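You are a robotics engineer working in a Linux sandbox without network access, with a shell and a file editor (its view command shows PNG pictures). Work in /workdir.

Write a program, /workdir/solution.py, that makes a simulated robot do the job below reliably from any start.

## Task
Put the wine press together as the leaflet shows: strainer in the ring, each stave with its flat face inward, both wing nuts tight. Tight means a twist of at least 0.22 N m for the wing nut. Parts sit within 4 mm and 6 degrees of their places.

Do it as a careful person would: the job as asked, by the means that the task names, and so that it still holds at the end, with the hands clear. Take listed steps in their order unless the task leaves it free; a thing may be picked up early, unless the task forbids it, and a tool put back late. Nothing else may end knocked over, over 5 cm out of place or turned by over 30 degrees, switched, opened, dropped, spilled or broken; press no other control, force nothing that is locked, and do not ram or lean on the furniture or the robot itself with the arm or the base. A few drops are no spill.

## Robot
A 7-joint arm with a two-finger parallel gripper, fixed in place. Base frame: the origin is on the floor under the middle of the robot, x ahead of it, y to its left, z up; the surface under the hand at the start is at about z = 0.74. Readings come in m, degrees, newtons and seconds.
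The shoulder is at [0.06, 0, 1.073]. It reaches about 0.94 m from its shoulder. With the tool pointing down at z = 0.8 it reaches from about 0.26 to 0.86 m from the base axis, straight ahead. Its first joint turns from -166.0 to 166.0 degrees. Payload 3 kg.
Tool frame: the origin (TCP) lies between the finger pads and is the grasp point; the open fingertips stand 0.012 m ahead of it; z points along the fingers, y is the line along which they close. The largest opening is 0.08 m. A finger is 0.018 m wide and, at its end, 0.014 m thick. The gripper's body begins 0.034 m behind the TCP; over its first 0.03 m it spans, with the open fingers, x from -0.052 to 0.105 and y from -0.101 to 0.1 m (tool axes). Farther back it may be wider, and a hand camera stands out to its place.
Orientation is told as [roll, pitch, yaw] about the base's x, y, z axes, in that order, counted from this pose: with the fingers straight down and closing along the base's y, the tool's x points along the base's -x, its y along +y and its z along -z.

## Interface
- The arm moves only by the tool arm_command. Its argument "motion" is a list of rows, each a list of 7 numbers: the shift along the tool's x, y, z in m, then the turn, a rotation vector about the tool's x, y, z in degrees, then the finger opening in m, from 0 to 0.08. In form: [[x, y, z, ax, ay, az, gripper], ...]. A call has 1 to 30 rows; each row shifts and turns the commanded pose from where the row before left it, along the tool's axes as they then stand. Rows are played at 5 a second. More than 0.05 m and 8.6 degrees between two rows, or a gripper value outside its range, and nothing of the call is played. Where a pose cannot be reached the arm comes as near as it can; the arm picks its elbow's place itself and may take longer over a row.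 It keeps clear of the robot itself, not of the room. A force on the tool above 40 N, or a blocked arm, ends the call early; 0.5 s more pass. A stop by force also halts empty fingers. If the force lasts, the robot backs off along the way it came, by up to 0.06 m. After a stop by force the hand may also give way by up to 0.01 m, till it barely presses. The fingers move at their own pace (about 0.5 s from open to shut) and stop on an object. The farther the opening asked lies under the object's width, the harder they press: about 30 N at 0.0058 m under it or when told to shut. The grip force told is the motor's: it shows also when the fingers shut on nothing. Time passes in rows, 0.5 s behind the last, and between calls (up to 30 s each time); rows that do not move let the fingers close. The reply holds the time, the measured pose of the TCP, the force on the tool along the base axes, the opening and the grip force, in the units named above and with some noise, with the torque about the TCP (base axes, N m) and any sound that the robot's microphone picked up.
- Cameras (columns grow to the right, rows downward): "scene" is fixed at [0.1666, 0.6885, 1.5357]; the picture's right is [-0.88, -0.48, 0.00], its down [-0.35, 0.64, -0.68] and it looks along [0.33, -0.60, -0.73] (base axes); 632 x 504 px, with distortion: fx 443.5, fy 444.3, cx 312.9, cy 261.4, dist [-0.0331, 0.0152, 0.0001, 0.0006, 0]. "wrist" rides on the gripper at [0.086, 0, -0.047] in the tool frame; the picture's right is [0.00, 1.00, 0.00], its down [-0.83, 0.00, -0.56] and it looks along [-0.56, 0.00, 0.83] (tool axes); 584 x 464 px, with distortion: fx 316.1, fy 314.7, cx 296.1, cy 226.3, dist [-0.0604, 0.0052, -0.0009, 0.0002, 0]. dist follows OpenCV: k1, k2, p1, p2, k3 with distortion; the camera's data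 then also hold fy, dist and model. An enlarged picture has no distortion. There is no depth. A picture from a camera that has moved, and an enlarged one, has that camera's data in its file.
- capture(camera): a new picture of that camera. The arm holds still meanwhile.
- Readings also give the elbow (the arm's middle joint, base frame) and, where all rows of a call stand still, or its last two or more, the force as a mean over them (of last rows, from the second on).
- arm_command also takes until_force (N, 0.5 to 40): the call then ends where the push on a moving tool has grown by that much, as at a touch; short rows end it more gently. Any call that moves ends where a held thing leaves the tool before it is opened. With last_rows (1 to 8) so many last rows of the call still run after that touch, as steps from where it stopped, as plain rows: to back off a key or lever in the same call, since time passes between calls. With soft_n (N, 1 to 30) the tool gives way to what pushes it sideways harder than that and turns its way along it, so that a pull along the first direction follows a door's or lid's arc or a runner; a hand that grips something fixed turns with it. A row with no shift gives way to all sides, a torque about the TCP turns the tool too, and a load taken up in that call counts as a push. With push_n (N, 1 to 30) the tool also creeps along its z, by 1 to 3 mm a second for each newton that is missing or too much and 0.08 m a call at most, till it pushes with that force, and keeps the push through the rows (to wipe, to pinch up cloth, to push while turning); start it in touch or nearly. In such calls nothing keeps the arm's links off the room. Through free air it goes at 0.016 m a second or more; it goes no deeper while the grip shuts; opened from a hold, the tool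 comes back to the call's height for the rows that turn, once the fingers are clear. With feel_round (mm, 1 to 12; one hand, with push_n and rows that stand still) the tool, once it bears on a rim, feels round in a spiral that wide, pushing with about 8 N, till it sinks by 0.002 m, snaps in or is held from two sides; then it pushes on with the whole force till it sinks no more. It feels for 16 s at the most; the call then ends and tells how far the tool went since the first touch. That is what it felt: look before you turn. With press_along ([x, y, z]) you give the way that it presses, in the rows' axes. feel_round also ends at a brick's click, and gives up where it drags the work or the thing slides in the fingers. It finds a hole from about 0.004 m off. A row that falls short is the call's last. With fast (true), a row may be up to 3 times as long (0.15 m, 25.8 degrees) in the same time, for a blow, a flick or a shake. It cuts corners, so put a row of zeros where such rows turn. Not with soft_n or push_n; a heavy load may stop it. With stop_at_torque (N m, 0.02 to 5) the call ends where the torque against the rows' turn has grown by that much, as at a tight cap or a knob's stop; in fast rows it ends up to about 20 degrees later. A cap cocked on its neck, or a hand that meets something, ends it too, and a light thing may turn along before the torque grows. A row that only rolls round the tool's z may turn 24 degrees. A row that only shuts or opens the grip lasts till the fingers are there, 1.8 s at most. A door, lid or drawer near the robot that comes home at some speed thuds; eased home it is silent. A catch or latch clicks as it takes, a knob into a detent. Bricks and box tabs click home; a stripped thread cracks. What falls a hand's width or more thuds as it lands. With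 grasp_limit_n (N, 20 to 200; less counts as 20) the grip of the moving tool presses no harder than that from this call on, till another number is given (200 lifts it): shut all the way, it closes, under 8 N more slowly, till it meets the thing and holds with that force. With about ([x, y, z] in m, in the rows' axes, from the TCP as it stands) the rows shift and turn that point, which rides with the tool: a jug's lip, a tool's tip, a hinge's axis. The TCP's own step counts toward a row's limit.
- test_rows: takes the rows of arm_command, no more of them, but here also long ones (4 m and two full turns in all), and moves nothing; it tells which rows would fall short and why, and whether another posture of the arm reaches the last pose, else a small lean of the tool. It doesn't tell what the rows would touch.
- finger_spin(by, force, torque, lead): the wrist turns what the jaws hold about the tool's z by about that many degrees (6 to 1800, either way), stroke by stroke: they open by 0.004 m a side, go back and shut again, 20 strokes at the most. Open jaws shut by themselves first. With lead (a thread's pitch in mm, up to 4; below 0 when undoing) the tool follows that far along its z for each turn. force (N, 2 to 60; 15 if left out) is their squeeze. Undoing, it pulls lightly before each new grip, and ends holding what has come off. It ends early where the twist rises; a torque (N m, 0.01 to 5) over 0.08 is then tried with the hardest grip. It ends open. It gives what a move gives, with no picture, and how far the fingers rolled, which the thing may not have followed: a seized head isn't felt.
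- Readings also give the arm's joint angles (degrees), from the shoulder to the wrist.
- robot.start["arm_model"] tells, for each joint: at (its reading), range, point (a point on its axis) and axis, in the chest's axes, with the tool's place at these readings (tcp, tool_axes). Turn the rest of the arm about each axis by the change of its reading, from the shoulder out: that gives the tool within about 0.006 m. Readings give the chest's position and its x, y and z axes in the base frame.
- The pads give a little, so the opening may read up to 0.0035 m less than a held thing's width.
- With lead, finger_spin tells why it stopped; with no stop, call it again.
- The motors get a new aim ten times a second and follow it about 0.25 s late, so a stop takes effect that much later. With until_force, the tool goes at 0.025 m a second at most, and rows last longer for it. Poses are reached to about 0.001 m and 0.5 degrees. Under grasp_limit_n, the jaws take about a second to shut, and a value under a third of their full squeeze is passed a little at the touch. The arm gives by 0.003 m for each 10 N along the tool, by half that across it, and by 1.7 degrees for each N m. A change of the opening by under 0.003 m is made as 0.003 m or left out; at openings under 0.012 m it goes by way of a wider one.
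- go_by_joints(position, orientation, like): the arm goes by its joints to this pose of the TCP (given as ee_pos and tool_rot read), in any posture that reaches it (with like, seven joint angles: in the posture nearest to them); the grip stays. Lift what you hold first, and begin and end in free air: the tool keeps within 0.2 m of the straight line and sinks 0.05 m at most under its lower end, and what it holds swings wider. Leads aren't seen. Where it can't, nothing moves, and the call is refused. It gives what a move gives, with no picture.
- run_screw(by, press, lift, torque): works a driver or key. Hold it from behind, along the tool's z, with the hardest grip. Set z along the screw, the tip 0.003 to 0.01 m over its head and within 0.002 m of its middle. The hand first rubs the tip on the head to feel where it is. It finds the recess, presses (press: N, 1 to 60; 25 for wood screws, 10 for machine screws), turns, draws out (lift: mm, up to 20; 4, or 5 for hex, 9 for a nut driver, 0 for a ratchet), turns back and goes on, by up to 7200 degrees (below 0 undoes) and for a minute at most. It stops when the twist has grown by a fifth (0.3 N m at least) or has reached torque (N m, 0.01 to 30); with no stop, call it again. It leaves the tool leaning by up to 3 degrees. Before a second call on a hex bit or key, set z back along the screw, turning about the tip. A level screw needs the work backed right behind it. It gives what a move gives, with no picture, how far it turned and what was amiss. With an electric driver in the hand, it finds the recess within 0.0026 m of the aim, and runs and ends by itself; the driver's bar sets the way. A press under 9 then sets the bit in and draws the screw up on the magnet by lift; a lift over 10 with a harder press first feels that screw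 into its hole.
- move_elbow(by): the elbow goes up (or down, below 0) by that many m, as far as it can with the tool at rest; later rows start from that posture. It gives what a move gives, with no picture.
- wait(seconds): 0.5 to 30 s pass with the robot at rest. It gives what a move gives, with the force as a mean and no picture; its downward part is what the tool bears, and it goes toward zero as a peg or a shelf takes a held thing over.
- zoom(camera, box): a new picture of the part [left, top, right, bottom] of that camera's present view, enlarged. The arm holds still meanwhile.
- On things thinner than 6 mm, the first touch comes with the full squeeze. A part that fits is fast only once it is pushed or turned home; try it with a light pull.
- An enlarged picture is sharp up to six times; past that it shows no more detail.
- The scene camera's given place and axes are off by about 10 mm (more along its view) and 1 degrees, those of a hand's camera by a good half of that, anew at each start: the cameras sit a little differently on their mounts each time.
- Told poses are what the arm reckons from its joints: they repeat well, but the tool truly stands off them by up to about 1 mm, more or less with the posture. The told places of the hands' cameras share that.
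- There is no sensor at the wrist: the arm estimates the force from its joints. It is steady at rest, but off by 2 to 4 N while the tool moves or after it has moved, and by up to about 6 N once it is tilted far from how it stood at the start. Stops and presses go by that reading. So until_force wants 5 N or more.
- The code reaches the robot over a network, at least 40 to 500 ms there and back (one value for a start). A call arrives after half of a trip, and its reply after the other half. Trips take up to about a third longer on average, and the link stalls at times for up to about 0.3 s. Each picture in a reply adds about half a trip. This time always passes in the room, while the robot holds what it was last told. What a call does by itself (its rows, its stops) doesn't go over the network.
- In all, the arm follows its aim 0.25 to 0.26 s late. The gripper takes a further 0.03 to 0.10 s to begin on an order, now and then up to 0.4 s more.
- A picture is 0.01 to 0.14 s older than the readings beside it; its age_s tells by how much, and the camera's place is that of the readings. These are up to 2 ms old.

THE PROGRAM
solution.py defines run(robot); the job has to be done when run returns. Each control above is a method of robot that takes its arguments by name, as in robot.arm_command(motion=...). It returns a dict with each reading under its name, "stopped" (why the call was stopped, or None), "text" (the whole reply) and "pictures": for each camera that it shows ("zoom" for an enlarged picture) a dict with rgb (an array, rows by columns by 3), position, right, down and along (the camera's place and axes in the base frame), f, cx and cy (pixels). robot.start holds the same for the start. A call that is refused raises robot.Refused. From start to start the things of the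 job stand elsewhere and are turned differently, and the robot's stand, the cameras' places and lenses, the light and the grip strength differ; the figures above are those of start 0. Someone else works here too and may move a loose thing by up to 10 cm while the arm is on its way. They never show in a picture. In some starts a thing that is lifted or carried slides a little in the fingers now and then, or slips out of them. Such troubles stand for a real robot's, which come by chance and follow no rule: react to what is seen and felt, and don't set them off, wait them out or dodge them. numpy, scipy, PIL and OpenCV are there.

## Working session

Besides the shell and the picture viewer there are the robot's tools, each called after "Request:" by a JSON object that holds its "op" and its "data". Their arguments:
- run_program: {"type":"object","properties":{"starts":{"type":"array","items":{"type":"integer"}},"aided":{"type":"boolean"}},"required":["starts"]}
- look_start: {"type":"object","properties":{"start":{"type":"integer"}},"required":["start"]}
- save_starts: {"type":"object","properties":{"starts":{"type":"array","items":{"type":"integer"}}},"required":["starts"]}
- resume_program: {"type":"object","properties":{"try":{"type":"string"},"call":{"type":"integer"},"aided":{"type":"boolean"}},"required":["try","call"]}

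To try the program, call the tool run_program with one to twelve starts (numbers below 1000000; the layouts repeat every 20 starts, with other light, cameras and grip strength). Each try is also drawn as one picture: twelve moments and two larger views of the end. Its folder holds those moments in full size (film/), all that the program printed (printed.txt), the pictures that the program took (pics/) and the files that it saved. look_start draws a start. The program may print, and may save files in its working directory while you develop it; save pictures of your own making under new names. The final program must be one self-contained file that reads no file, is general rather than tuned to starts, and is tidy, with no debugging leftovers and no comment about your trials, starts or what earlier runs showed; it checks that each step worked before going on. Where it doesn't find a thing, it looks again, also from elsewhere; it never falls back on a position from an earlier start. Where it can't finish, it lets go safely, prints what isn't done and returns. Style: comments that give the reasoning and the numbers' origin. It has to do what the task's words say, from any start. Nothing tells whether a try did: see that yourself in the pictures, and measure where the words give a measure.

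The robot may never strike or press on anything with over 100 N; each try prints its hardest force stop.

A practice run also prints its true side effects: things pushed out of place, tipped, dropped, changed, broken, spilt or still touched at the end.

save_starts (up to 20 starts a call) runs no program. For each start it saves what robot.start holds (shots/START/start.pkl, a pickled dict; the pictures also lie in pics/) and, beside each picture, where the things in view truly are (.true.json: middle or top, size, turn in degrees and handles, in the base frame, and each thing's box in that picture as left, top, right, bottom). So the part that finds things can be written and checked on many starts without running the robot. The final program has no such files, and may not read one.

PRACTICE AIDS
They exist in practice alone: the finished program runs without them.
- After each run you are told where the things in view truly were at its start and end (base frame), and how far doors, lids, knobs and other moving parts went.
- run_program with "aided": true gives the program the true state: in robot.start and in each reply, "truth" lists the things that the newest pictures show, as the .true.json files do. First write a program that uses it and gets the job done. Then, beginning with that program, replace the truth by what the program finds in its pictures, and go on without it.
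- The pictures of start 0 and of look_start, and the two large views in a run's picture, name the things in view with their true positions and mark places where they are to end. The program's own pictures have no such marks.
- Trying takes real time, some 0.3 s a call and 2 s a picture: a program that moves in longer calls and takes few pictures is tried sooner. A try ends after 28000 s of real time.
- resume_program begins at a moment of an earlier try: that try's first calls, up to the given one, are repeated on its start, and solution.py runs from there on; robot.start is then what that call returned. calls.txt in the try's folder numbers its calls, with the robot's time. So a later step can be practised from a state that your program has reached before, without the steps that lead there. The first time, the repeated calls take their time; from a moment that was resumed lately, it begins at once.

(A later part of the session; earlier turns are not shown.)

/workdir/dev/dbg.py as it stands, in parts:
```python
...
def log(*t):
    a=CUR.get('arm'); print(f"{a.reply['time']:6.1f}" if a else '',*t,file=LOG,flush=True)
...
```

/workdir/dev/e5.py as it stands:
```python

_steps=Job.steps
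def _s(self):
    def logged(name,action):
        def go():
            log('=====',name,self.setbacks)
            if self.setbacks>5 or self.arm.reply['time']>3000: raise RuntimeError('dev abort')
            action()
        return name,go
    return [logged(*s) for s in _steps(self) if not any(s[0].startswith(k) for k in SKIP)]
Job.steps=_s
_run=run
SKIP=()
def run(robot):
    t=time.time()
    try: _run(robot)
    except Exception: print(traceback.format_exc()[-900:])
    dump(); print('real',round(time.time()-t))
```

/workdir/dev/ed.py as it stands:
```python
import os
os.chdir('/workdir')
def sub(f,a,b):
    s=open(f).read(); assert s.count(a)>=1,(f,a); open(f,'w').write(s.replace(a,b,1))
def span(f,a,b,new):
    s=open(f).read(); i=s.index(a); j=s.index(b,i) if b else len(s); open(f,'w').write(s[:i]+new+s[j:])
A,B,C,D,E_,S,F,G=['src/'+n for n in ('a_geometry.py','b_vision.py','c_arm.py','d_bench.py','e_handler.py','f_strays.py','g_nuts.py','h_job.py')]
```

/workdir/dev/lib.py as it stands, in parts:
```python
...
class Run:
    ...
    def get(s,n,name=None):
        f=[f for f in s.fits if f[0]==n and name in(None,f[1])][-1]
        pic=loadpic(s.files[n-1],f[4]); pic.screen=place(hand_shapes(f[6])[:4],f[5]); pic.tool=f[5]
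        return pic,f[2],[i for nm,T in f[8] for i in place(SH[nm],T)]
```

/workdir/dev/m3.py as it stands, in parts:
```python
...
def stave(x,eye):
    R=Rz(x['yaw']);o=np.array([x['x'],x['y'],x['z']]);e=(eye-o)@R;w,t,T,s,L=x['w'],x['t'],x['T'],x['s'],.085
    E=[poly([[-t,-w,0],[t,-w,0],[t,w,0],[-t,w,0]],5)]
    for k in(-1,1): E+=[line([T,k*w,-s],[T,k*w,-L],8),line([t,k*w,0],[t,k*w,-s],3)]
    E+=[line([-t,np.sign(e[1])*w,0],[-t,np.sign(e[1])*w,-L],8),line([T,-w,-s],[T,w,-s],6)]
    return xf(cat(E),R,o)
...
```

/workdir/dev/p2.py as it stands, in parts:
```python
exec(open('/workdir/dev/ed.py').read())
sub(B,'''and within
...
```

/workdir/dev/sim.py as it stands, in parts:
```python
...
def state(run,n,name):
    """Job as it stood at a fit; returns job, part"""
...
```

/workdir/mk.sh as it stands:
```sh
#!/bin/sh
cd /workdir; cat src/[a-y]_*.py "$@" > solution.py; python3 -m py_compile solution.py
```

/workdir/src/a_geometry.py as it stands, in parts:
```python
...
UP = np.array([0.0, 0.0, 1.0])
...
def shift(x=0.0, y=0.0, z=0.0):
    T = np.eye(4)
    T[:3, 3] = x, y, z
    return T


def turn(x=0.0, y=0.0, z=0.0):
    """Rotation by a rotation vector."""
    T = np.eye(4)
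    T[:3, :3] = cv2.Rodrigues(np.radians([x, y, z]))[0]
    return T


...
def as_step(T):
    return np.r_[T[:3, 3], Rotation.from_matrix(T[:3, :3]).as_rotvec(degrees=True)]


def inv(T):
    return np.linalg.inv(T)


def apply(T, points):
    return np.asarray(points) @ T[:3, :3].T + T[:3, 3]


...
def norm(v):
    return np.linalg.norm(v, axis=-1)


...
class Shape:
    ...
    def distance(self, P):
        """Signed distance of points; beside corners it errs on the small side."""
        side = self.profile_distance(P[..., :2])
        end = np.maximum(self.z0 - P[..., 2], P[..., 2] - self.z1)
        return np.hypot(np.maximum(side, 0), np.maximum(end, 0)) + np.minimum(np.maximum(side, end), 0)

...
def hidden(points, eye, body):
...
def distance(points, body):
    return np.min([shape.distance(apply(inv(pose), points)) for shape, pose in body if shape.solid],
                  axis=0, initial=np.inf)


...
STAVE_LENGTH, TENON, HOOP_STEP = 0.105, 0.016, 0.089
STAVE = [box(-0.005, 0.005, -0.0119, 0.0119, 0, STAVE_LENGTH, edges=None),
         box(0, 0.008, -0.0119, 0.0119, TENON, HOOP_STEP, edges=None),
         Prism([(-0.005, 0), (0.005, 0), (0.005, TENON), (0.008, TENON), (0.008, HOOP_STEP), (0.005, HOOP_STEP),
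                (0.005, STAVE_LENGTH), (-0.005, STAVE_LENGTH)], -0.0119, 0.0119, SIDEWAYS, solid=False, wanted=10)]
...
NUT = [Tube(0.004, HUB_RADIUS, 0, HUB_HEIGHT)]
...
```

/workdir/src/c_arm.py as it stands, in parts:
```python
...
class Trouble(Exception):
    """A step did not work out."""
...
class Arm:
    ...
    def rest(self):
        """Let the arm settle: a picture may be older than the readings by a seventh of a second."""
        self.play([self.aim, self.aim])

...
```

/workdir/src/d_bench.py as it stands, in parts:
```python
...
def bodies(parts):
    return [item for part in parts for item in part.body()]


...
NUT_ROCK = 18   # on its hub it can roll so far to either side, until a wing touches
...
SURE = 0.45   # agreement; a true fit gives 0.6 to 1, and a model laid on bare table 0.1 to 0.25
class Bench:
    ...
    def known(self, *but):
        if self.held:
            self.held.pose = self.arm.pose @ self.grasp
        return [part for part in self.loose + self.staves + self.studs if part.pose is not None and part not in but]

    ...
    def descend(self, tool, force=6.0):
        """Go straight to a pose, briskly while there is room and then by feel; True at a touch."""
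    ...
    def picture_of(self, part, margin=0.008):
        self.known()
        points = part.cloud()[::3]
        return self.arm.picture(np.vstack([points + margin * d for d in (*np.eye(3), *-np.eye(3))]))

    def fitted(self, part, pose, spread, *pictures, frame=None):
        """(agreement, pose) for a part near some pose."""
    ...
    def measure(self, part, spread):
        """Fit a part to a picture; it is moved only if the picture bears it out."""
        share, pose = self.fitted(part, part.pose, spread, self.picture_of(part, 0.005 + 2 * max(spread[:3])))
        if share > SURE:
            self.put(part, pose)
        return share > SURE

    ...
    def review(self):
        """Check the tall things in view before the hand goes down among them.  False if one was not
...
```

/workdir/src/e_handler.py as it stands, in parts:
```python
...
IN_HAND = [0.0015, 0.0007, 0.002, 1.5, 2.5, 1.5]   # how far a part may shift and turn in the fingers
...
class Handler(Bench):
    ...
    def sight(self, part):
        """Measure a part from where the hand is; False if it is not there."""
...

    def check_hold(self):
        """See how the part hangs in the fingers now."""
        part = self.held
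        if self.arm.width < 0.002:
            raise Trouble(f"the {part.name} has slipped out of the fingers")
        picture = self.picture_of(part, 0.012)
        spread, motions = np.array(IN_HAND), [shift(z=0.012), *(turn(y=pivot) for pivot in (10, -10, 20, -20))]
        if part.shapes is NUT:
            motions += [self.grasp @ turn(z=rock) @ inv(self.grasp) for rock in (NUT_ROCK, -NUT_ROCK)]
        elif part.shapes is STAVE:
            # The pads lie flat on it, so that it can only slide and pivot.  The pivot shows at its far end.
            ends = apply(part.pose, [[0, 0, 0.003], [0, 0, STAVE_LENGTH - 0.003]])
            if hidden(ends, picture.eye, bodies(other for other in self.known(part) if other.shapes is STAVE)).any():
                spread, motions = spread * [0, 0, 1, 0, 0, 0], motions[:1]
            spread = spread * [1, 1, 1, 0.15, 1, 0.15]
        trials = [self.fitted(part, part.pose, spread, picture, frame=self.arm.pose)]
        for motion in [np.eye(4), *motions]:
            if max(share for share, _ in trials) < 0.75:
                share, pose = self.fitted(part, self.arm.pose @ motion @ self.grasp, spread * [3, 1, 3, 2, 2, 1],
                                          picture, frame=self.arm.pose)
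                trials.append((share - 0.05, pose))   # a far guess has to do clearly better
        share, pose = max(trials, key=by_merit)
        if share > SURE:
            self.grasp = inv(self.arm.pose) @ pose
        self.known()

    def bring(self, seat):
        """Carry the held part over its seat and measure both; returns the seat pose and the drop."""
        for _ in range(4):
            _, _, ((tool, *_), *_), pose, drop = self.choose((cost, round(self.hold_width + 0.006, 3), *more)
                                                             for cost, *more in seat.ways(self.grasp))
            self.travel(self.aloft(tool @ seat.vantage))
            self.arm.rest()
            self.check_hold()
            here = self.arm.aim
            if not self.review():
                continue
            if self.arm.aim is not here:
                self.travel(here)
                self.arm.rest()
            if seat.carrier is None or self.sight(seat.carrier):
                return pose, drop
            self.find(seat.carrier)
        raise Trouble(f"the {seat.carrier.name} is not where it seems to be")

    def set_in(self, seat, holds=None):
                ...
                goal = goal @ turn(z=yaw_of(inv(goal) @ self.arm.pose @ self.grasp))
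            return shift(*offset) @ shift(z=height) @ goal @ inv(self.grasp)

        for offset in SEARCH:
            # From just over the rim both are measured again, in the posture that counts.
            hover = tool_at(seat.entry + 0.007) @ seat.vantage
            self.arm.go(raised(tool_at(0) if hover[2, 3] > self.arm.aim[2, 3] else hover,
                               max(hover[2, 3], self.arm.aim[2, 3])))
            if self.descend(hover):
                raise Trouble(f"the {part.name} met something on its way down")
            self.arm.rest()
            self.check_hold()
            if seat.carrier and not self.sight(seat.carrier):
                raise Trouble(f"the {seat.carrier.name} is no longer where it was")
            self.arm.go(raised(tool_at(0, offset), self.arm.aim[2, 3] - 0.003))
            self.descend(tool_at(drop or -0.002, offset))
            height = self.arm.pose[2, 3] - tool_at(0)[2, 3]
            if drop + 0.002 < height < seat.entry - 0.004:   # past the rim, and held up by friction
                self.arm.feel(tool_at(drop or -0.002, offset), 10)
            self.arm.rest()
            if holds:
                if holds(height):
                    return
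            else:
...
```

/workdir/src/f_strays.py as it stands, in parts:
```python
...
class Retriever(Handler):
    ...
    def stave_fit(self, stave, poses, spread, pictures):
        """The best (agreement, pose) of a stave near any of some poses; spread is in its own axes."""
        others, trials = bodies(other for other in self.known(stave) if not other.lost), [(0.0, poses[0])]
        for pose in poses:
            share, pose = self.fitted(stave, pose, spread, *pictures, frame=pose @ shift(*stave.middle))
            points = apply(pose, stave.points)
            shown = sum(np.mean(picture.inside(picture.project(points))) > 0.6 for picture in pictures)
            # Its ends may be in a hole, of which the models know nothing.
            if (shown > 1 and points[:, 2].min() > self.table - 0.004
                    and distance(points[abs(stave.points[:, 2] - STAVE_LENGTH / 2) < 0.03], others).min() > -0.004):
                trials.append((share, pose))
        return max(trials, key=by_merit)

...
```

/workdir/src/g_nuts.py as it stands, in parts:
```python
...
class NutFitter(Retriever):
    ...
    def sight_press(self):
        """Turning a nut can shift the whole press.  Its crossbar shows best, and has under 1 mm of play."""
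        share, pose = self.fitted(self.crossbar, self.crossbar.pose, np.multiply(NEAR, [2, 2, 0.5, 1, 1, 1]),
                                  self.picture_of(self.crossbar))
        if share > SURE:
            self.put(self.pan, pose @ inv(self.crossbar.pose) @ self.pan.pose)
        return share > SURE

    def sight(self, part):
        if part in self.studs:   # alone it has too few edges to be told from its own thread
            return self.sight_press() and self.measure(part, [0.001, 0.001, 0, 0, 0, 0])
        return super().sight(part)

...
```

View /workdir/v/a.jpg

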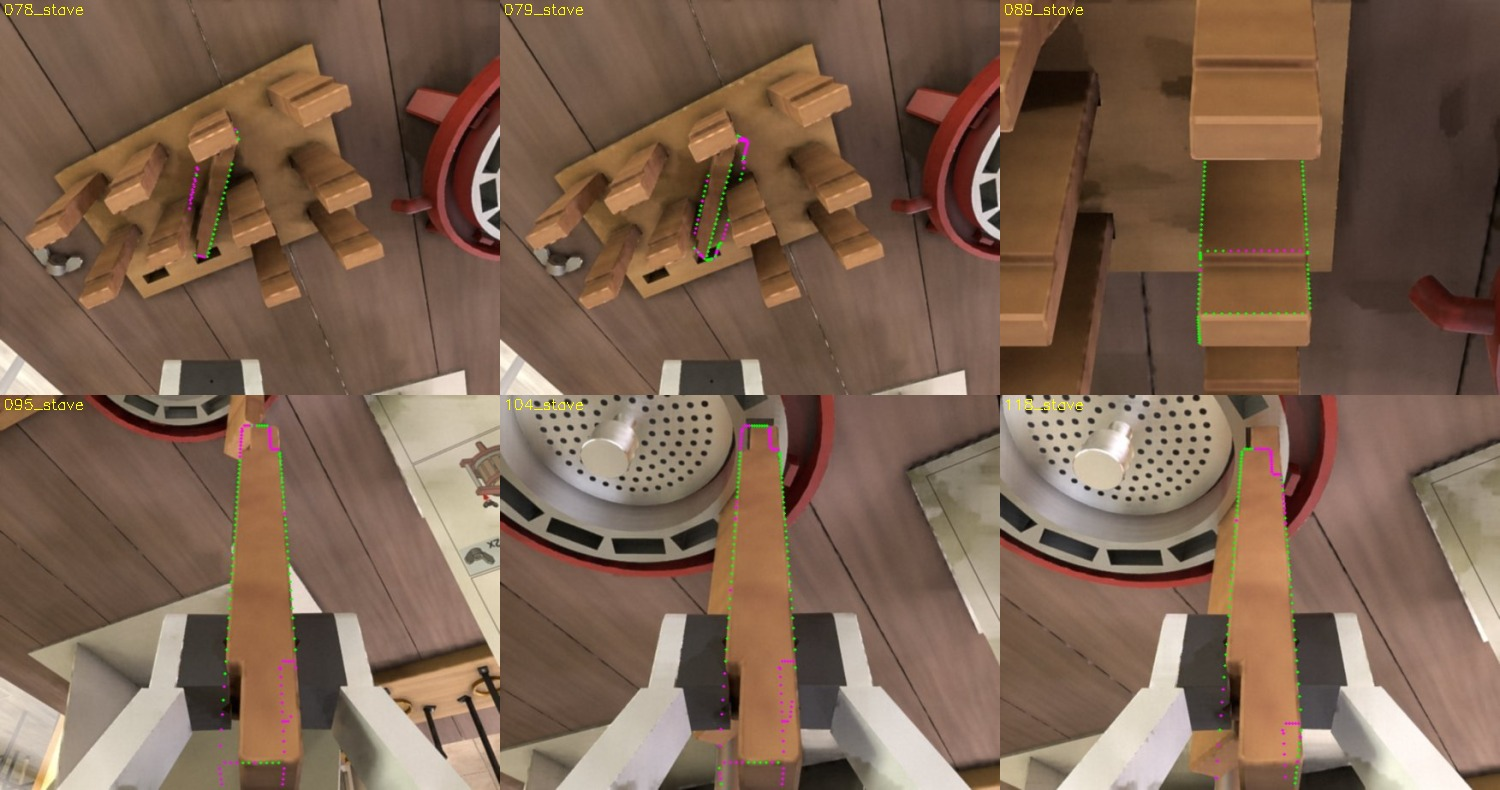

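```bash
cd /workdir && cat > /tmp/e2.py <<'EOF'
exec(open('/workdir/dev/ed.py').read())
span(S,"            # Its ends may be in a hole","                trials.append((share, pose))",'''            # Its axis is 6.5 mm under its faces.  The ends may be in a hole, of which the models know nothing.
            axis = apply(pose, stave.middle + np.outer(np.linspace(-0.03, 0.03, 13), UP))
            if shown > 1 and points[:, 2].min() > self.table - 0.004 and distance(axis, others).min() > 0.003:
''')
span(E_,"    def check_hold(self):","    def bring(",'''    def check_hold(self):
        """See how the part hangs in the fingers now; False if it has turned so far that plans have to change."""
        part, before = self.held, self.grasp
        if self.arm.width < 0.002:
            raise Trouble(f"the {part.name} has slipped out of the fingers")
        picture = self.picture_of(part, 0.012)
        spread, slid = np.array(IN_HAND), [before, shift(z=0.012) @ before]
        grasps = slid + [turn(y=pivot) @ before for pivot in (10, -10, 20, -20)]
        if part.shapes is NUT:
            grasps += [before @ turn(z=rock) for rock in (NUT_ROCK, -NUT_ROCK)]
        elif part.shapes is STAVE:
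            # The pads lie flat on it, so that it can only slide and pivot.  The pivot shows at its far end.
            ends = apply(part.pose, [[0, 0, 0.003], [0, 0, STAVE_LENGTH - 0.003]])
            if hidden(ends, picture.eye, bodies(other for other in self.known(part) if other.shapes is STAVE)).any():
                spread, grasps = spread * [0, 0, 1, 0, 0, 0], slid
            else:   # from so near its steps show plainly which face is the flat one
                grasps.insert(0, before @ shift(self.hold_width - 0.01) @ turn(z=180))
            spread = spread * [1, 1, 1, 0.15, 1, 0.15]
        trials = [self.fitted(part, part.pose, spread, picture, frame=self.arm.pose)]
        for grasp in grasps:
            if max(trials, key=by_merit)[0] < 0.75:
                share, pose = self.fitted(part, self.arm.pose @ grasp, spread * [3, 1, 3, 2, 2, 1], picture,
                                          frame=self.arm.pose)
                trials.append((share - 0.05, pose))   # a far guess has to do clearly better
        share, pose = max(trials, key=by_merit)
        if share > SURE:
            self.grasp = inv(self.arm.pose) @ pose
        self.known()
        return norm(as_step(inv(before) @ self.grasp)[3:]) < 8

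''')
sub(E_,'''            self.check_hold()
            here = self.arm.aim
            if not self.review():
                continue''','''            here = self.arm.aim
            if not (self.check_hold() and self.review()):
                continue''')
sub(E_,'''            if self.descend(hover):
                raise Trouble(f"the {part.name} met something on its way down")
            self.arm.rest()
            self.check_hold()
''','''            if self.descend(hover):
                if seat.carrier is None and self.arm.pose[2, 3] - hover[2, 3] < 0.012:
                    return   # it hangs lower than was thought, and is on the table already
                raise Trouble(f"the {part.name} met something on its way down")
            self.arm.rest()
            if not self.check_hold():
                raise Trouble(f"the {part.name} has turned in the fingers")
''')
sub(F,'''        if part in self.studs:   # alone it has too few edges to be told from its own thread
            return self.sight_press() and self.measure(part, [0.001, 0.001, 0, 0, 0, 0])
        return super().sight(part)''','''        """A stud has too few edges to be found alone, and the nut in the hand may hide it."""
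        if part not in self.studs:
            return super().sight(part)
        if not self.sight_press():
            return False
        self.measure(part, [0.001, 0.001, 0, 0, 0, 0])
        return True''')
EOF
python3 /tmp/e2.py; grep -n "shift(self.hold_width - 0.01)" src/*.py
```

```text
src/e_handler.py:215:                grasps.insert(0, before @ shift(self.hold_width - 0.01) @ turn(z=180))
```

```bash
cd /workdir && sed -i 's/before @ shift(self.hold_width - 0.01) @ turn(z=180)/before @ shift(2 * np.clip(inv(before)[0, 3], 0, 0.0015)) @ turn(z=180)/' src/e_handler.py && cat > dev/t18.py <<'EOF'
from sim import *
def test(run,n,flip):
    R=Run(run); f=[f for f in R.fits if f[0]==n and f[1]=='stave'][0]
    j,p=state(run,n,'stave'); p.pose=f[2]; pic,_,_=R.get(n,'stave')
    j.held=p; j.grasp=inv(f[5])@f[2]; j.hold_width=f[6]
    if flip: j.grasp=j.grasp@shift(2*np.clip(inv(j.grasp)[0,3],0,.0015))@turn(z=180)
    j.arm.picture=lambda *a:pic
    L=[]; o=j.fitted
    def g(*a,**k): r=o(*a,**k); L.append(round(r[0],2)); return r
    j.fitted=g
    print(run,n,flip,f[6],j.check_hold(),L)
test('029_start15',61,0); test('029_start15',69,0)
R=Run('029_start1')
for n in sorted({f[0] for f in R.fits if f[1]=='stave' and f[7] and f[2][2,3]>.9})[:7]: test('029_start1',n,1)
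EOF
cd dev && python3 t18.py
```

```text
029_start15 61 0 0.0126 False [0.5, 0.91]
029_start15 69 0 0.0126 False [0.71, 0.87]
029_start1 38 1 0.0092 False [0.5, 0.89]
029_start1 48 1 0.0125 False [0.5, 0.94]
029_start1 58 1 0.0124 False [0.51, 0.95]
029_start1 68 1 0.0125 False [0.5, 0.92]
029_start1 78 1 0.0125 False [0.44, 0.87]
029_start1 88 1 0.0124 False [0.48, 0.91]
029_start1 98 1 0.0092 False [0.45, 0.86]
```

```bash
cd /workdir && ./mk.sh dev/dbg.py dev/e5.py
```

```text
(no output)
```

Request:
{"op": "run_program", "data": {"starts": [15,19,10,14]}}

```text
start 15: the program ran to its end; ended at 2221 s after 1833 calls; force stops 0; side effects: none; picture: runs/030_start15/film.png
truly, at the start (base frame, m): press pan middle [0.592, 0.445, 0.838], turned 46.0 degrees; stave ring middle [0.421, 0.298, 0.75], turned 39.0 degrees; round strainer middle [0.533, 0.175, 0.756], turned -175.0 degrees; oak stave middle [0.612, 0.257, 0.798], turned -135.0 degrees; oak stave middle [0.652, 0.217, 0.798], turned -135.0 degrees; oak stave middle [0.691, 0.178, 0.798], turned -135.0 degrees; oak stave middle [0.731, 0.138, 0.798], turned -135.0 degrees; oak stave middle [0.649, 0.294, 0.798], turned -135.0 degrees; oak stave middle [0.689, 0.254, 0.798], turned -135.0 degrees; oak stave middle [0.728, 0.214, 0.798], turned -135.0 degrees; oak stave middle [0.768, 0.175, 0.798], turned -135.0 degrees; oak stave middle [0.686, 0.331, 0.798], turned -135.0 degrees; oak stave middle [0.725, 0.291, 0.798], turned -135.0 degrees; oak stave middle [0.765, 0.251, 0.798], turned -135.0 degrees; oak stave middle [0.804, 0.211, 0.798], turned -135.0 degrees; basket hoop middle [0.086, 0.627, 0.749], turned -25.0 degrees
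truly, at the end (base frame, m): press pan middle [0.592, 0.445, 0.838], turned 46.0 degrees; stave ring middle [0.583, 0.453, 0.795], turned 109.0 degrees; round strainer middle [0.584, 0.453, 0.801], turned -127.0 degrees; oak stave middle [0.622, 0.496, 0.842], turned 49.0 degrees; oak stave middle [0.638, 0.472, 0.842], turned 18.0 degrees; oak stave middle [0.641, 0.441, 0.842], turned -11.0 degrees; oak stave middle [0.572, 0.395, 0.842], turned -101.0 degrees; oak stave middle [0.627, 0.414, 0.842], turned -42.0 degrees; oak stave middle [0.602, 0.397, 0.842], turned -72.0 degrees; oak stave middle [0.545, 0.408, 0.842], turned -131.0 degrees; oak stave middle [0.539, 0.491, 0.842], turned 139.0 degrees; oak stave middle [0.528, 0.433, 0.842], turned -161.0 degrees; oak stave middle [0.526, 0.464, 0.842], turned 169.0 degrees; oak stave middle [0.564, 0.508, 0.842], turned 109.0 degrees; basket hoop middle [0.584, 0.452, 0.887], turned -66.0 degrees; press crossbar middle [0.583, 0.453, 0.943], turned -134.0 degrees
wing nut 1: the wing nut cannot be brought to its place
wing nut 1: the wing nut cannot be brought to its place
wing nut 1: the wing nut cannot be brought to its place
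wing nut 1: the wing nut cannot be brought to its place
wing nut 1: the arm did not get to its aim (stopped in row 4: the held thing left the tool; the commanded pose is now the measured one)
wing nut 1: the arm did not get to its aim (stopped in row 4: the held thing left the tool; the commanded pose is now the measured one)
Traceback (most recent call last):
  File "solution.py", line 2165, in run
    try: _run(robot)
         ~~~~^^^^^^^
  File "solution.py", line 2083, in run
    undone = list(itertools.dropwhile(lambda step: job.persist(*step), job.steps()))
  File "solution.py", line 2083, in <lambda>
    undone = list(itertools.dropwhile(lambda step: job.persist(*step), job.steps()))
                                                   ~~~~~~~~~~~^^^^^^^
  File "solution.py", line 2062, in persist
    action()
    ~~~~~~^^
  File "solution.py", line 2156, in go
    if self.setbacks>5 or self.arm.reply['time']>3000: raise RuntimeError('dev abort')
                                                       ^^^^^^^^^^^^^^^^^^^^^^^^^^^^^^^
RuntimeError: dev abort

real 2134

start 19: the program ran to its end; ended at 1841 s after 1247 calls; force stops 0; side effects: none; picture: runs/030_start19/film.png
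truly, at the start (base frame, m): press pan middle [0.37, 0.475, 0.838], turned -41.0 degrees; stave ring middle [0.141, 0.571, 0.75], turned -53.0 degrees; round strainer middle [0.546, 0.576, 0.756], turned -177.0 degrees; oak stave middle [0.598, 0.465, 0.798], turned -142.0 degrees; oak stave middle [0.632, 0.421, 0.798], turned -142.0 degrees; oak stave middle [0.667, 0.377, 0.798], turned -142.0 degrees; oak stave middle [0.701, 0.333, 0.798], turned -142.0 degrees; oak stave middle [0.639, 0.497, 0.798], turned -142.0 degrees; oak stave middle [0.673, 0.453, 0.798], turned -142.0 degrees; oak stave middle [0.708, 0.409, 0.798], turned -142.0 degrees; oak stave middle [0.742, 0.364, 0.798], turned -142.0 degrees; oak stave middle [0.68, 0.529, 0.798], turned -142.0 degrees; oak stave middle [0.714, 0.485, 0.798], turned -142.0 degrees; oak stave middle [0.749, 0.441, 0.798], turned -142.0 degrees; oak stave middle [0.783, 0.396, 0.798], turned -142.0 degrees; basket hoop middle [-0.003, 0.72, 0.749], turned -62.0 degrees
truly, at the end (base frame, m): press pan middle [0.37, 0.475, 0.838], turned -41.0 degrees; stave ring middle [0.378, 0.483, 0.795], turned -71.0 degrees; round strainer middle [0.378, 0.483, 0.801], turned -158.0 degrees; oak stave middle [0.397, 0.428, 0.842], turned -71.0 degrees; oak stave middle [0.422, 0.445, 0.842], turned -41.0 degrees; oak stave middle [0.367, 0.426, 0.842], turned -101.0 degrees; oak stave middle [0.339, 0.439, 0.842], turned -131.0 degrees; oak stave middle [0.32, 0.494, 0.842], turned 168.0 degrees; oak stave middle [0.323, 0.464, 0.842], turned -161.0 degrees; oak stave middle [0.333, 0.521, 0.842], turned 139.0 degrees; oak stave middle [0.358, 0.538, 0.842], turned 109.0 degrees; oak stave middle [0.416, 0.528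, 0.842], turned 49.0 degrees; oak stave middle [0.389, 0.54, 0.842], turned 79.0 degrees; oak stave middle [0.433, 0.502, 0.842], turned 19.0 degrees; oak stave middle [0.435, 0.473, 0.842], turned -11.0 degrees; basket hoop middle [0.378, 0.483, 0.887], turned -102.0 degrees
wing nut 2: the wing nut is no longer where it was
The wine press is assembled.
real 1942

start 10: the program ran to its end; ended at 1492 s after 1001 calls; force stops 0; side effects: none; picture: runs/030_start10/film.png
truly, at the start (base frame, m): press pan middle [0.352, -0.36, 0.838], turned -47.0 degrees; stave ring middle [0.456, -0.129, 0.75], turned -119.0 degrees; round strainer middle [0.182, -0.461, 0.756], turned 51.0 degrees; oak stave middle [0.233, -0.57, 0.798], turned 140.0 degrees; oak stave middle [0.198, -0.613, 0.798], turned 140.0 degrees; oak stave middle [0.162, -0.656, 0.798], turned 140.0 degrees; oak stave middle [0.126, -0.699, 0.798], turned 140.0 degrees; oak stave middle [0.273, -0.603, 0.798], turned 140.0 degrees; oak stave middle [0.238, -0.646, 0.798], turned 140.0 degrees; oak stave middle [0.202, -0.689, 0.798], turned 140.0 degrees; oak stave middle [0.166, -0.732, 0.798], turned 140.0 degrees; oak stave middle [0.313, -0.636, 0.798], turned 140.0 degrees; oak stave middle [0.278, -0.679, 0.798], turned 140.0 degrees; oak stave middle [0.242, -0.722, 0.798], turned 140.0 degrees; oak stave middle [0.206, -0.765, 0.798], turned 140.0 degrees; basket hoop middle [0.602, 0.033, 0.749], turned -109.0 degrees
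truly, at the end (base frame, m): press pan middle [0.353, -0.36, 0.838], turned -46.0 degrees; stave ring middle [0.361, -0.352, 0.795], turned -136.0 degrees; round strainer middle [0.361, -0.353, 0.801], turned 64.0 degrees; oak stave middle [0.401, -0.395, 0.842], turned -47.0 degrees; oak stave middle [0.374, -0.409, 0.842], turned -77.0 degrees; oak stave middle [0.319, -0.393, 0.842], turned -137.0 degrees; oak stave middle [0.32, -0.31, 0.842], turned 134.0 degrees; oak stave middle [0.344, -0.408, 0.842], turned -107.0 degrees; oak stave middle [0.304, -0.366, 0.842], turned -167.0 degrees; oak stave middle [0.347, -0.296, 0.842], turned 103.0 degrees; oak stave middle [0.403, -0.312, 0.842], turned 43.0 degrees; oak stave middle [0.305, -0.336, 0.842], turned 164.0 degrees; oak stave middle [0.377, -0.297, 0.842], turned 73.0 degrees; oak stave middle [0.417, -0.339, 0.842], turned 13.0 degrees; oak stave middle [0.416, -0.369, 0.842], turned -16.0 degrees; basket hoop middle [0.36, -0.352, 0.887], turned -156.0 degrees
wing nut 2: the wing nut is no longer where it was
The wine press is assembled.
real 1788

start 14: the program ran to its end; ended at 1258 s after 954 calls; force stops 0; side effects: press nut is still touched; picture: runs/030_start14/film.png
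truly, at the start (base frame, m): press pan middle [0.437, 0.409, 0.838], turned -57.0 degrees; stave ring middle [0.155, 0.496, 0.75], turned -56.0 degrees; round strainer middle [0.599, 0.143, 0.756], turned 165.0 degrees; oak stave middle [0.626, 0.318, 0.798], turned -140.0 degrees; oak stave middle [0.663, 0.275, 0.798], turned -140.0 degrees; oak stave middle [0.699, 0.232, 0.798], turned -140.0 degrees; oak stave middle [0.735, 0.19, 0.798], turned -140.0 degrees; oak stave middle [0.666, 0.352, 0.798], turned -140.0 degrees; oak stave middle [0.702, 0.309, 0.798], turned -140.0 degrees; oak stave middle [0.738, 0.266, 0.798], turned -140.0 degrees; oak stave middle [0.775, 0.223, 0.798], turned -140.0 degrees; oak stave middle [0.706, 0.385, 0.798], turned -140.0 degrees; oak stave middle [0.742, 0.342, 0.798], turned -140.0 degrees; oak stave middle [0.778, 0.3, 0.798], turned -140.0 degrees; oak stave middle [0.814, 0.257, 0.798], turned -140.0 degrees; basket hoop middle [0.015, 0.635, 0.749], turned 95.0 degrees
truly, at the end (base frame, m): press pan middle [0.436, 0.409, 0.838], turned -56.0 degrees; stave ring middle [0.447, 0.416, 0.795], turned -86.0 degrees; round strainer middle [0.446, 0.416, 0.801], turned -161.0 degrees; oak stave middle [0.48, 0.367, 0.842], turned -56.0 degrees; oak stave middle [0.451, 0.357, 0.842], turned -86.0 degrees; oak stave middle [0.421, 0.363, 0.842], turned -116.0 degrees; oak stave middle [0.398, 0.383, 0.842], turned -146.0 degrees; oak stave middle [0.389, 0.411, 0.842], turned -176.0 degrees; oak stave middle [0.394, 0.441, 0.842], turned 154.0 degrees; oak stave middle [0.414, 0.464, 0.842], turned 124.0 degrees; oak stave middle [0.442, 0.474, 0.842], turned 94.0 degrees; oak stave middle [0.472, 0.468, 0.842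], turned 64.0 degrees; oak stave middle [0.495, 0.449, 0.842], turned 34.0 degrees; oak stave middle [0.505, 0.42, 0.842], turned 5.0 degrees; basket hoop middle [0.447, 0.415, 0.887], turned 70.0 degrees; press crossbar middle [0.445, 0.416, 0.943], turned -56.0 degrees
wing nut 2: the arm did not get to its aim (stopped in row 2: the arm was blocked; the commanded pose is now the measured one)
wing nut 2: the hand met something on its way to the wing nut
wing nut 2: the hand met something on its way to the wing nut
wing nut 2: no pose of the hand is both in reach and clear
wing nut 2: no pose of the hand is both in reach and clear
wing nut 2: no pose of the hand is both in reach and clear
wing nut 2: no pose of the hand is both in reach and clear
Traceback (most recent call last):
  File "solution.py", line 2165, in run
    try: _run(robot)
         ~~~~^^^^^^^
  File "solution.py", line 2083, in run
    undone = list(itertools.dropwhile(lambda step: job.persist(*step), job.steps()))
  File "solution.py", line 2083, in <lambda>
    undone = list(itertools.dropwhile(lambda step: job.persist(*step), job.steps()))
                                                   ~~~~~~~~~~~^^^^^^^
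  File "solution.py", line 2062, in persist
    action()
    ~~~~~~^^
  File "solution.py", line 2156, in go
    if self.setbacks>5 or self.arm.reply['time']>3000: raise RuntimeError('dev abort')
                                                       ^^^^^^^^^^^^^^^^^^^^^^^^^^^^^^^
RuntimeError: dev abort

real 1475
```

```bash
cd /workdir; cat > lg.sh <<'EOF'
#!/bin/sh
# lg.sh run 'step' : condensed log from a step on
awk -v p="===== $2" 'index($0,p){f=1} f' runs/$1/log.txt | cut -c1-${W:-200} | grep -v -E "fit +pic|fit [0-9]+_wingnut.* 0\.[0-5][0-9]? \[|review .* True|find .*s $|identify .* True|fit [0-9]+_(pan|rack|crossbar|ring).* 0\.[7-9]"
EOF
chmod +x lg.sh; ./lg.sh 030_start14 "wing nut 2 0" | head -90
```

```text
1070.5 ===== wing nut 2 0
1070.5   choose 0.1s cost 0 open 0.054 [[0.74, -86.62, 33.94, 2.01]]
1074.2   fit 367_wingnut pic 215  0.95 [ 0.2  0.3 -0. ][-0.2  0.1 -1.7] [[0.533  0.5658 0.75  ] yaw -55.5 lean 89.8]
1074.2   fit 368_wingnut pic 215  0.95 [ 0.2  0.3 -0. ][ -0.2   0.3 -13.3] [[0.533  0.5657 0.75  ] yaw -55.4 lean 89.7]
1074.2   fit 369_wingnut pic 215  0.96 [ 0.2  0.3 -0. ][-0.3  0.  14.9] [[0.533  0.5658 0.75  ] yaw -55.5 lean 89.7]
1074.2   choose 15.5s cost 100 open 0.058 [[0.72, 163.99, 0.07, 0.24], [0.51, -77.39, -0.0, -0.0], [0.51, -78.0, 29.34, 6.24]]
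1096.9   fit 381_wingnut pic 217  0.82 [ 0. -0. -0.][-0.1 -0.6 -2.2] [[0.533  0.5658 0.75  ] yaw -56.1 lean 89.7]
1096.9   fit 382_wingnut pic 217  0.8 [ 0.  0. -0.][ -0.    0.2 -16.6] [[0.533  0.5658 0.75  ] yaw -55.3 lean 89.7]
1096.9   fit 383_wingnut pic 217  0.82 [ 0.  -0.1 -0. ][ 0.  -0.7 15. ] [[0.533  0.5657 0.75  ] yaw -56.2 lean 89.6]
1101.7   STOP 4 {} | p [0.5184 0.5564 0.8252] pol [163.  -0.   0.] F [1.9, 0.6, -1.1] T [-0.1, 0.28, 0.12] w 0.0576 stopped in row 2: the arm was blocked; the command
1101.7 !! take the arm did not get to its aim (stopped in row 2: the arm was blocked; the commanded pose is now the measured one)
1101.7 !! set_down the arm did not get to its aim (stopped in row 2: the arm was blocked; the commanded pose is now the measured one)
1104.2 recover  3s 
1104.2 ===== wing nut 2 1
1104.2   choose 0.2s cost 0 open 0.058 [[0.73, 86.57, -33.94, 2.04]]
1110.5 identify wing nut 5s False
1110.5 identify wing nut 5s False
1110.5 identify wing nut 5s False
1110.5   choose 0.6s cost 15 open 0.058 [[0.53, 0.07, -0.0, 4.0]]
1116.5   choose 1.5s cost 0 open 0.058 [[0.66, 86.19, -33.93, 2.26]]
1125.1 identify wing nut 6s False
1125.1 identify wing nut 6s False
1125.1 identify wing nut 6s False
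1125.1   choose 0.3s cost 0 open 0.058 [[0.75, 86.67, -33.94, 1.97]]
1128.4   fit 395_wingnut pic 221  0.78 [-0.2  0.9 -0.3][-1.1  1.1  0.6] [[0.5007 0.6065 0.7498] yaw -54.5 lean 88.9]
1128.4   fit 396_wingnut pic 221  0.77 [-0.1  0.8 -0.2][-0.7  1.3 -1.9] [[0.5007 0.6064 0.7498] yaw -54.3 lean 88.9]
1128.4   fit 397_wingnut pic 221  0.88 [-0.5  1.7  0.1][0.3 1.3 0.8] [[0.5004 0.6073 0.7502] yaw -54.3 lean 90.6]
1128.4   choose 15.1s cost 100 open 0.058 [[0.73, -18.96, -0.21, -0.61], [0.51, 102.61, 0.0, 0.0], [0.51, -78.0, 29.34, 6.24]]
1146.4   fit 408_wingnut pic 223  0.78 [ 0.  -0.4  0. ][ 0.2  0.4 -3.9] [[0.5004 0.6069 0.7502] yaw -54.0 lean 90.8]
1146.4   fit 409_wingnut pic 223  0.63 [ 0.8 -1.5 -0. ][ -0.5  -4.2 -16.4] [[0.5012 0.6058 0.7502] yaw -58.7 lean 90.8]
1146.4   fit 410_wingnut pic 223  0.91 [-0.1 -0.3 -0. ][0.3 0.2 1. ] [[0.5003 0.6071 0.7502] yaw -54.0 lean 91.0]
1153.0   feel False left [ 0.5 -0.9 -1.3] | p [0.484  0.5966 0.8348] pol [-19.  -0.  -1.] F [1.4, 1.3, -0.3] T [-0.23, 0.22, 0.22] w 0.0576 
1155.7   fit 411_wingnut pic 224  0.76 [ 0.1 -0.6 -0.5][ -0.3  -0.1 -16.8] [[0.5004 0.6064 0.7497] yaw -54.2 lean 90.7]
1155.7   fit 413_wingnut pic 224  0.68 [ 0.2 -0.6 -0.8][-2.2 -0.9  1.5] [[0.5005 0.6064 0.7494] yaw -54.9 lean 88.7]
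1161.2   feel True left [-4.3 -2.9 -8.1] | p [0.4901 0.5988 0.7612] pol [-19.  -1.  -1.] F [1.6, 1.9, 0.3] T [-0.16, 0.23, 0.12] w 0.0576 stopped in row 3: the arm was blocked (forearm on 
1161.2 !! take the hand met something on its way to the wing nut
1161.2 !! set_down the hand met something on its way to the wing nut
1163.5 recover  6s 
1163.5 ===== wing nut 2 2
1163.5   choose 0.2s cost 0 open 0.058 [[0.74, -86.62, 33.94, 2.0]]
1169.8   fit 414_wingnut pic 225  0.82 [ 0.7 -0.  -0.2][-0.6 -0.3  0.1] [[0.501  0.6064 0.7495] yaw -54.7 lean 90.0]
1169.8   fit 415_wingnut pic 225  0.71 [ 0.7  0.1 -0.1][-0.3  0.  -0.7] [[0.5011 0.6065 0.7496] yaw -54.6 lean 90.3]
1169.8   fit 416_wingnut pic 225  0.88 [ 0.1  0.9 -0.1][-0.6  0.1  1. ] [[0.5005 0.6073 0.7496] yaw -54.0 lean 90.2]
1169.8   fit 418_wingnut pic 225  0.83 [ 0.5  0.2 -0.1][-0.1  0.8 -0.7] [[0.501  0.6064 0.75  ] yaw -54.8 lean 89.9]
1169.8   fit 419_wingnut pic 225  0.71 [0.5 0.3 0.1][ 0.7  1.  -0.2] [[0.5011 0.6065 0.7501] yaw -54.6 lean 90.3]
1169.8   fit 420_wingnut pic 225  0.89 [-0.1  1.1  0. ][-0.3  1.5  0.7] [[0.5005 0.6073 0.7501] yaw -54.1 lean 90.2]
1169.8   choose 14.0s cost 100 open 0.058 [[0.73, -18.59, -0.05, -0.14], [0.51, 102.61, 0.0, 0.0], [0.51, -78.0, 29.34, 6.24]]
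1186.5   fit 431_wingnut pic 227  0.75 [ 0.1 -0.2  0.2][ 0.9 -0.3 -3.1] [[0.5006 0.6071 0.7503] yaw -54.4 lean 91.1]
1186.5   fit 433_wingnut pic 227  0.89 [-0.1  0.  -0. ][ 0.5 -0.1  1.4] [[0.5003 0.6073 0.75  ] yaw -54.2 lean 90.5]
1191.8   feel False left [ 0.2 -0.1 -0.1] | p [0.4849 0.5965 0.8337] pol [-19.  -0.  -1.] F [0.6, 1.0, -0.3] T [-0.17, 0.14, 0.1] w 0.0576 
1194.4   fit 434_wingnut pic 228  0.74 [-0.3 -1.1 -0. ][  0.3   0.2 -16.6] [[0.5001 0.6063 0.75  ] yaw -53.9 lean 90.9]
1194.4   fit 436_wingnut pic 228  0.71 [ 0.2 -0.9 -0.6][-1.7 -0.8  1.6] [[0.5005 0.6064 0.7494] yaw -55.1 lean 88.6]
1200.1   feel True left [-2.5 -4.5 -8.3] | p [0.488  0.6002 0.7617] pol [-19.  -0.  -2.] F [0.9, 0.4, -2.3] T [-0.13, 0.15, 0.11] w 0.0576 stopped in row 4: the arm was blocked (forearm on 
1200.1 !! take the hand met something on its way to the wing nut
1200.1 !! set_down the hand met something on its way to the wing nut
1202.6 recover  6s 
1202.6 ===== wing nut 2 3
1202.6   choose 0.2s cost 0 open 0.058 [[0.74, 86.62, -33.94, 2.0]]
1209.9   fit 437_wingnut pic 229  0.81 [ 0.8  0.2 -0.2][-0.6 -0.7 -1.2] [[0.5009 0.6065 0.7499] yaw -54.9 lean 90.3]
1209.9   fit 438_wingnut pic 229  0.72 [ 0.9  0.3 -0.1][-0.5 -0.4 -0.3] [[0.501  0.6066 0.7499] yaw -54.9 lean 90.5]
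1209.9   fit 439_wingnut pic 229  0.86 [ 0.3  1.1 -0.1][-0.3 -0.2  1.3] [[0.5004 0.6074 0.7499] yaw -54.1 lean 90.5]
1209.9   fit 441_wingnut pic 229  0.74 [-0.   1.4 -0. ][0.1 1.6 0.6] [[0.5002 0.6074 0.7501] yaw -54.0 lean 90.1]
1209.9   fit 442_wingnut pic 229  0.75 [0.5 0.9 0.1][ 0.9  1.3 -1.8] [[0.5007 0.6069 0.7501] yaw -54.3 lean 90.5]
1209.9   fit 443_wingnut pic 229  0.86 [0.1 1.4 0.1][0.  1.4 1.2] [[0.5004 0.6074 0.7502] yaw -54.2 lean 90.5]
1209.9   choose 15.2s cost 100 open 0.058 [[0.73, -18.83, 3.7, 10.84], [0.51, 102.81, -11.7, -2.66], [0.51, -78.0, 29.34, 6.24]]
1228.3   fit 454_wingnut pic 231  0.73 [ 0.2 -0.5 -0.1][-0.3  0.2 -4.4] [[0.5006 0.6069 0.7499] yaw -54.0 lean 90.3]
1228.3   fit 456_wingnut pic 231  0.89 [ 0.  -0.3 -0. ][0.2 0.1 1.1] [[0.5004 0.607  0.7499] yaw -54.0 lean 90.8]
1234.4   fit 457_wingnut pic 232  0.79 [ 0.4 -0.5 -0.8][ -1.   -1.5 -15.3] [[0.5008 0.6065 0.7491] yaw -55.8 lean 89.5]
1234.4   fit 459_wingnut pic 232  0.78 [ 0.4 -0.5 -0.8][-0.8 -1.7  2.7] [[0.5008 0.6065 0.7492] yaw -55.8 lean 89.5]
1238.7   feel False left [-0.3  0.3 -0. ] | p [0.4848 0.5951 0.7546] pol [-20.   4.  12.] F [1.2, 0.2, -1.2] T [-0.07, 0.25, 0.07] w 0.0576 
1241.3   grip 0.0 29.6 | p [0.4849 0.595  0.7546] pol [-20.   4.  12.] F [1.2, 0.2, -0.9] T [-0.05, 0.25, 0.06] w 0.044 
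1242.7 take wing nut 30s 
1242.7   choose 0.7s cost 100 open 0.050 [[0.51, -48.55, 9.02, 7.97], [0.51, 132.0, -22.29, -20.07]]
1248.2   fit 468_wingnut pic 233 HELD 0.71 [-0.2  0.1  0. ][-1.2  0.9  1.4] [[0.176  0.5062 1.031 ] yaw -59.1 lean 88.9]
1248.2 !! choose no pose of the hand is both in reach and clear
1248.2 !! bring no pose of the hand is both in reach and clear
1248.2 !! set_in no pose of the hand is both in reach and clear
1248.2 !! set_down no pose of the hand is both in reach and clear
1251.6 recover  3s 
1251.6 !! choose no pose of the hand is both in reach and clear
1251.6 !! bring no pose of the hand is both in reach and clear
1251.6 !! set_in no pose of the hand is both in reach and clear
1251.6 !! set_down no pose of the hand is both in reach and clear
1253.8 recover  2s 
1253.8 ===== wing nut 2 5
1253.8 !! choose no pose of the hand is both in reach and clear
1253.8 !! bring no pose of the hand is both in reach and clear
1253.8 !! set_in no pose of the hand is both in reach and clear
1253.8 !! choose no pose of the hand is both in reach and clear
1253.8 !! bring no pose of the hand is both in reach and clear
```

```bash
cd /workdir && ./lg.sh 030_start15 "wing nut 1 0" | grep -v -E "feel|grip|bring|let_go" | head -50
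```

```text
 806.8 ===== wing nut 1 0
 806.8   choose 0.2s cost 0 open 0.027 [[0.76, 117.18, -30.24, -15.53]]
 812.2   fit 271_wingnut pic 180  0.96 [0.9 0.4 0.2][ 0.5 -0.5 -1.1] [[0.8401 0.114  0.7504] yaw -91.9 lean 90.5]
 812.2   fit 272_wingnut pic 180  0.97 [0.9 0.3 0.2][  0.4  -0.3 -13.4] [[0.8401 0.114  0.7504] yaw -91.7 lean 90.4]
 812.2   fit 273_wingnut pic 180  0.95 [ 0.8  0.4 -0.1][-0.8 -0.6 13.5] [[0.8399 0.1141 0.7501] yaw -91.9 lean 89.1]
 812.2   choose 4.7s cost 10 open 0.058 [[0.77, -10.18, -2.2, -12.25], [0.48, 31.81, -26.36, 42.49]]
 823.7   fit 285_wingnut pic 182  0.81 [ 0.  -0.4  0. ][ 0.6 -0.3  1. ] [[0.8401 0.1136 0.7504] yaw -92.0 lean 91.0]
 823.7   fit 286_wingnut pic 182  0.79 [ 0.  -0.5  0. ][  0.5  -0.7 -16.3] [[0.8401 0.1135 0.7504] yaw -92.3 lean 91.0]
 823.7   fit 287_wingnut pic 182  0.79 [ 0.  -0.3 -0. ][ 0.6  0.1 17.4] [[0.8401 0.1137 0.7504] yaw -91.6 lean 91.0]
 829.7   fit 288_wingnut pic 183  0.71 [-0.   0.2 -0.3][-1.1 -0.3  0.1] [[0.8401 0.1138 0.7501] yaw -92.3 lean 89.9]
 829.7   fit 289_wingnut pic 183  0.72 [-0.1  0.2 -0.3][ -1.2  -0.  -17.9] [[0.84   0.1138 0.7501] yaw -92.2 lean 89.9]
 829.7   fit 290_wingnut pic 183  0.72 [-0.1  0.2 -0.3][-1.1 -0.5 18.1] [[0.84   0.1138 0.7501] yaw -92.3 lean 89.9]
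 837.8 take wing nut 19s 
 837.8   choose 0.5s cost 10 open 0.051 [[0.48, 2.0, -1.98, 49.87]]
 844.5   fit 291_wingnut pic 184 HELD 0.71 [-0.3  0.4 -1.8][ 0.1  0.2 -0.1] [[0.3177 0.412  1.0255] yaw -30.1 lean 28.1]
 844.5   fit 292_wingnut pic 184 HELD 0.71 [-0.3  0.4 -1.9][ 0.1  0.2 -0.1] [[0.3177 0.412  1.0255] yaw -30.1 lean 28.0]
 844.5   fit 294_wingnut pic 184 HELD 0.71 [ 1.2  2.9 -1.7][10.1  0.3 -0.1] [[0.3177 0.412  1.0255] yaw -30.1 lean 28.0]
 844.5   fit 295_wingnut pic 184 HELD 0.73 [-1.7 -2.1 -2.7][-9.9  0.3 -0.2] [[0.3177 0.412  1.0254] yaw -30.0 lean 28.0]
 852.8   fit 300_wingnut pic 186 HELD 0.63 [ 0.5 -0.2  0.2][-0.4 -0.1 -0.2] [[0.3176 0.4124 0.7526] yaw -30.4 lean 27.7]
 852.8   fit 301_wingnut pic 186 HELD 0.65 [ 0.5 -0.2  0.2][-0.4 -0.1 -0.2] [[0.3176 0.4124 0.7526] yaw -30.4 lean 27.7]
 852.8   fit 303_wingnut pic 186 HELD 0.65 [2.2 2.6 0.4][ 9.5 -0.2 -0.1] [[0.3176 0.4124 0.7526] yaw -30.4 lean 27.6]
 852.8   fit 304_wingnut pic 186 HELD 0.64 [-1.  -2.9 -0.8][-10.2   0.2  -0.4] [[0.3176 0.4125 0.7524] yaw -30.3 lean 27.8]
 858.5 set_in  22s 
 862.1   choose 0.1s cost 0 open 0.057 [[0.52, -0.03, 0.02, 34.0]]
 865.8   fit 310_wingnut pic 187  0.84 [-0.   0.5 -0. ][ 0.  0. -1.] [[0.3187 0.4151 0.7406] yaw 151.1 lean 0.0]
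 865.8 set_down wing nut 47s 
 865.8 !! choose no pose of the hand is both in reach and clear
 865.8 !! take no pose of the hand is both in reach and clear
 865.8   choose 2.1s cost 0 open 0.058 [[0.49, 3.08, 0.0, -0.0], [0.51, -92.0, -0.0, 0.0]]
 872.6   fit 323_wingnut pic 189  0.72 [-0.  -0.2  0. ][ 0.   0.  -0.3] [[0.3187 0.415  0.7406] yaw 150.9 lean 0.0]
 878.2   fit 324_wingnut pic 190  0.77 [ 0.1  0.5 -0.4][ 0.   0.  -0.2] [[0.3188 0.4154 0.7402] yaw 150.7 lean 0.0]
 885.9 take wing nut 15s 
 885.9   choose 0.4s cost 0 open 0.051 [[0.51, -1.97, 0.21, 0.19]]
 889.5   fit 325_wingnut pic 191 HELD 0.78 [ 0.4  0.9 -0.7][ 0.4  0.2 -0.3] [[0.2999 0.4511 1.0199] yaw 149.9 lean 0.4]
 896.7   fit 327_wingnut pic 193 HELD 0.78 [-0.  -0.5  0.5][ 0.2  0.1 -0.4] [[0.2997 0.4503 0.7486] yaw 149.5 lean 0.2]
 901.1 set_in  18s 
 904.1   choose 0.1s cost 0 open 0.057 [[0.55, -0.03, 0.02, 34.0]]
 908.4   fit 328_wingnut pic 194  0.83 [-0.5 -0.8 -0. ][ 0.  -0.   0.7] [[0.2981 0.4498 0.7396] yaw 150.7 lean 0.3]
 908.4   fit 329_wingnut pic 194  0.85 [-0.5  0.6 -0. ][ 0.   0.  -0.5] [[0.2981 0.4497 0.7406] yaw -29.3 lean 0.0]
 908.4 set_down wing nut 39s 
 908.4 !! choose no pose of the hand is both in reach and clear
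 908.4 !! take no pose of the hand is both in reach and clear
 908.4   choose 2.0s cost 0 open 0.058 [[0.51, -1.41, -0.0, -0.0], [0.51, 28.0, 0.0, -0.0]]
 914.8   fit 339_wingnut pic 196  0.75 [0.  0.1 0. ][0.  0.  0.2] [[0.2981 0.4498 0.7406] yaw -29.1 lean 0.0]
 920.3   fit 340_wingnut pic 197  0.78 [-0.1  0.5 -0.4][ 0.   0.  -0.3] [[0.298  0.4503 0.7403] yaw -29.3 lean 0.0]
 928.1 take wing nut 16s 
 928.1   choose 0.4s cost 0 open 0.051 [[0.51, -2.26, -0.09, 0.3]]
 931.6   fit 341_wingnut pic 198 HELD 0.8 [ 0.5  0.8 -0.8][-0.6 -0.4 -0.6] [[0.2985 0.4511 1.0203] yaw -30.4 lean 0.8]
 938.8   fit 343_wingnut pic 200 HELD 0.79 [0.1 0.3 0.1][-0.  -0.  -0.2] [[0.2996 0.4513 0.7477] yaw -30.2 lean 0.1]
 941.8 set_in  15s 
```

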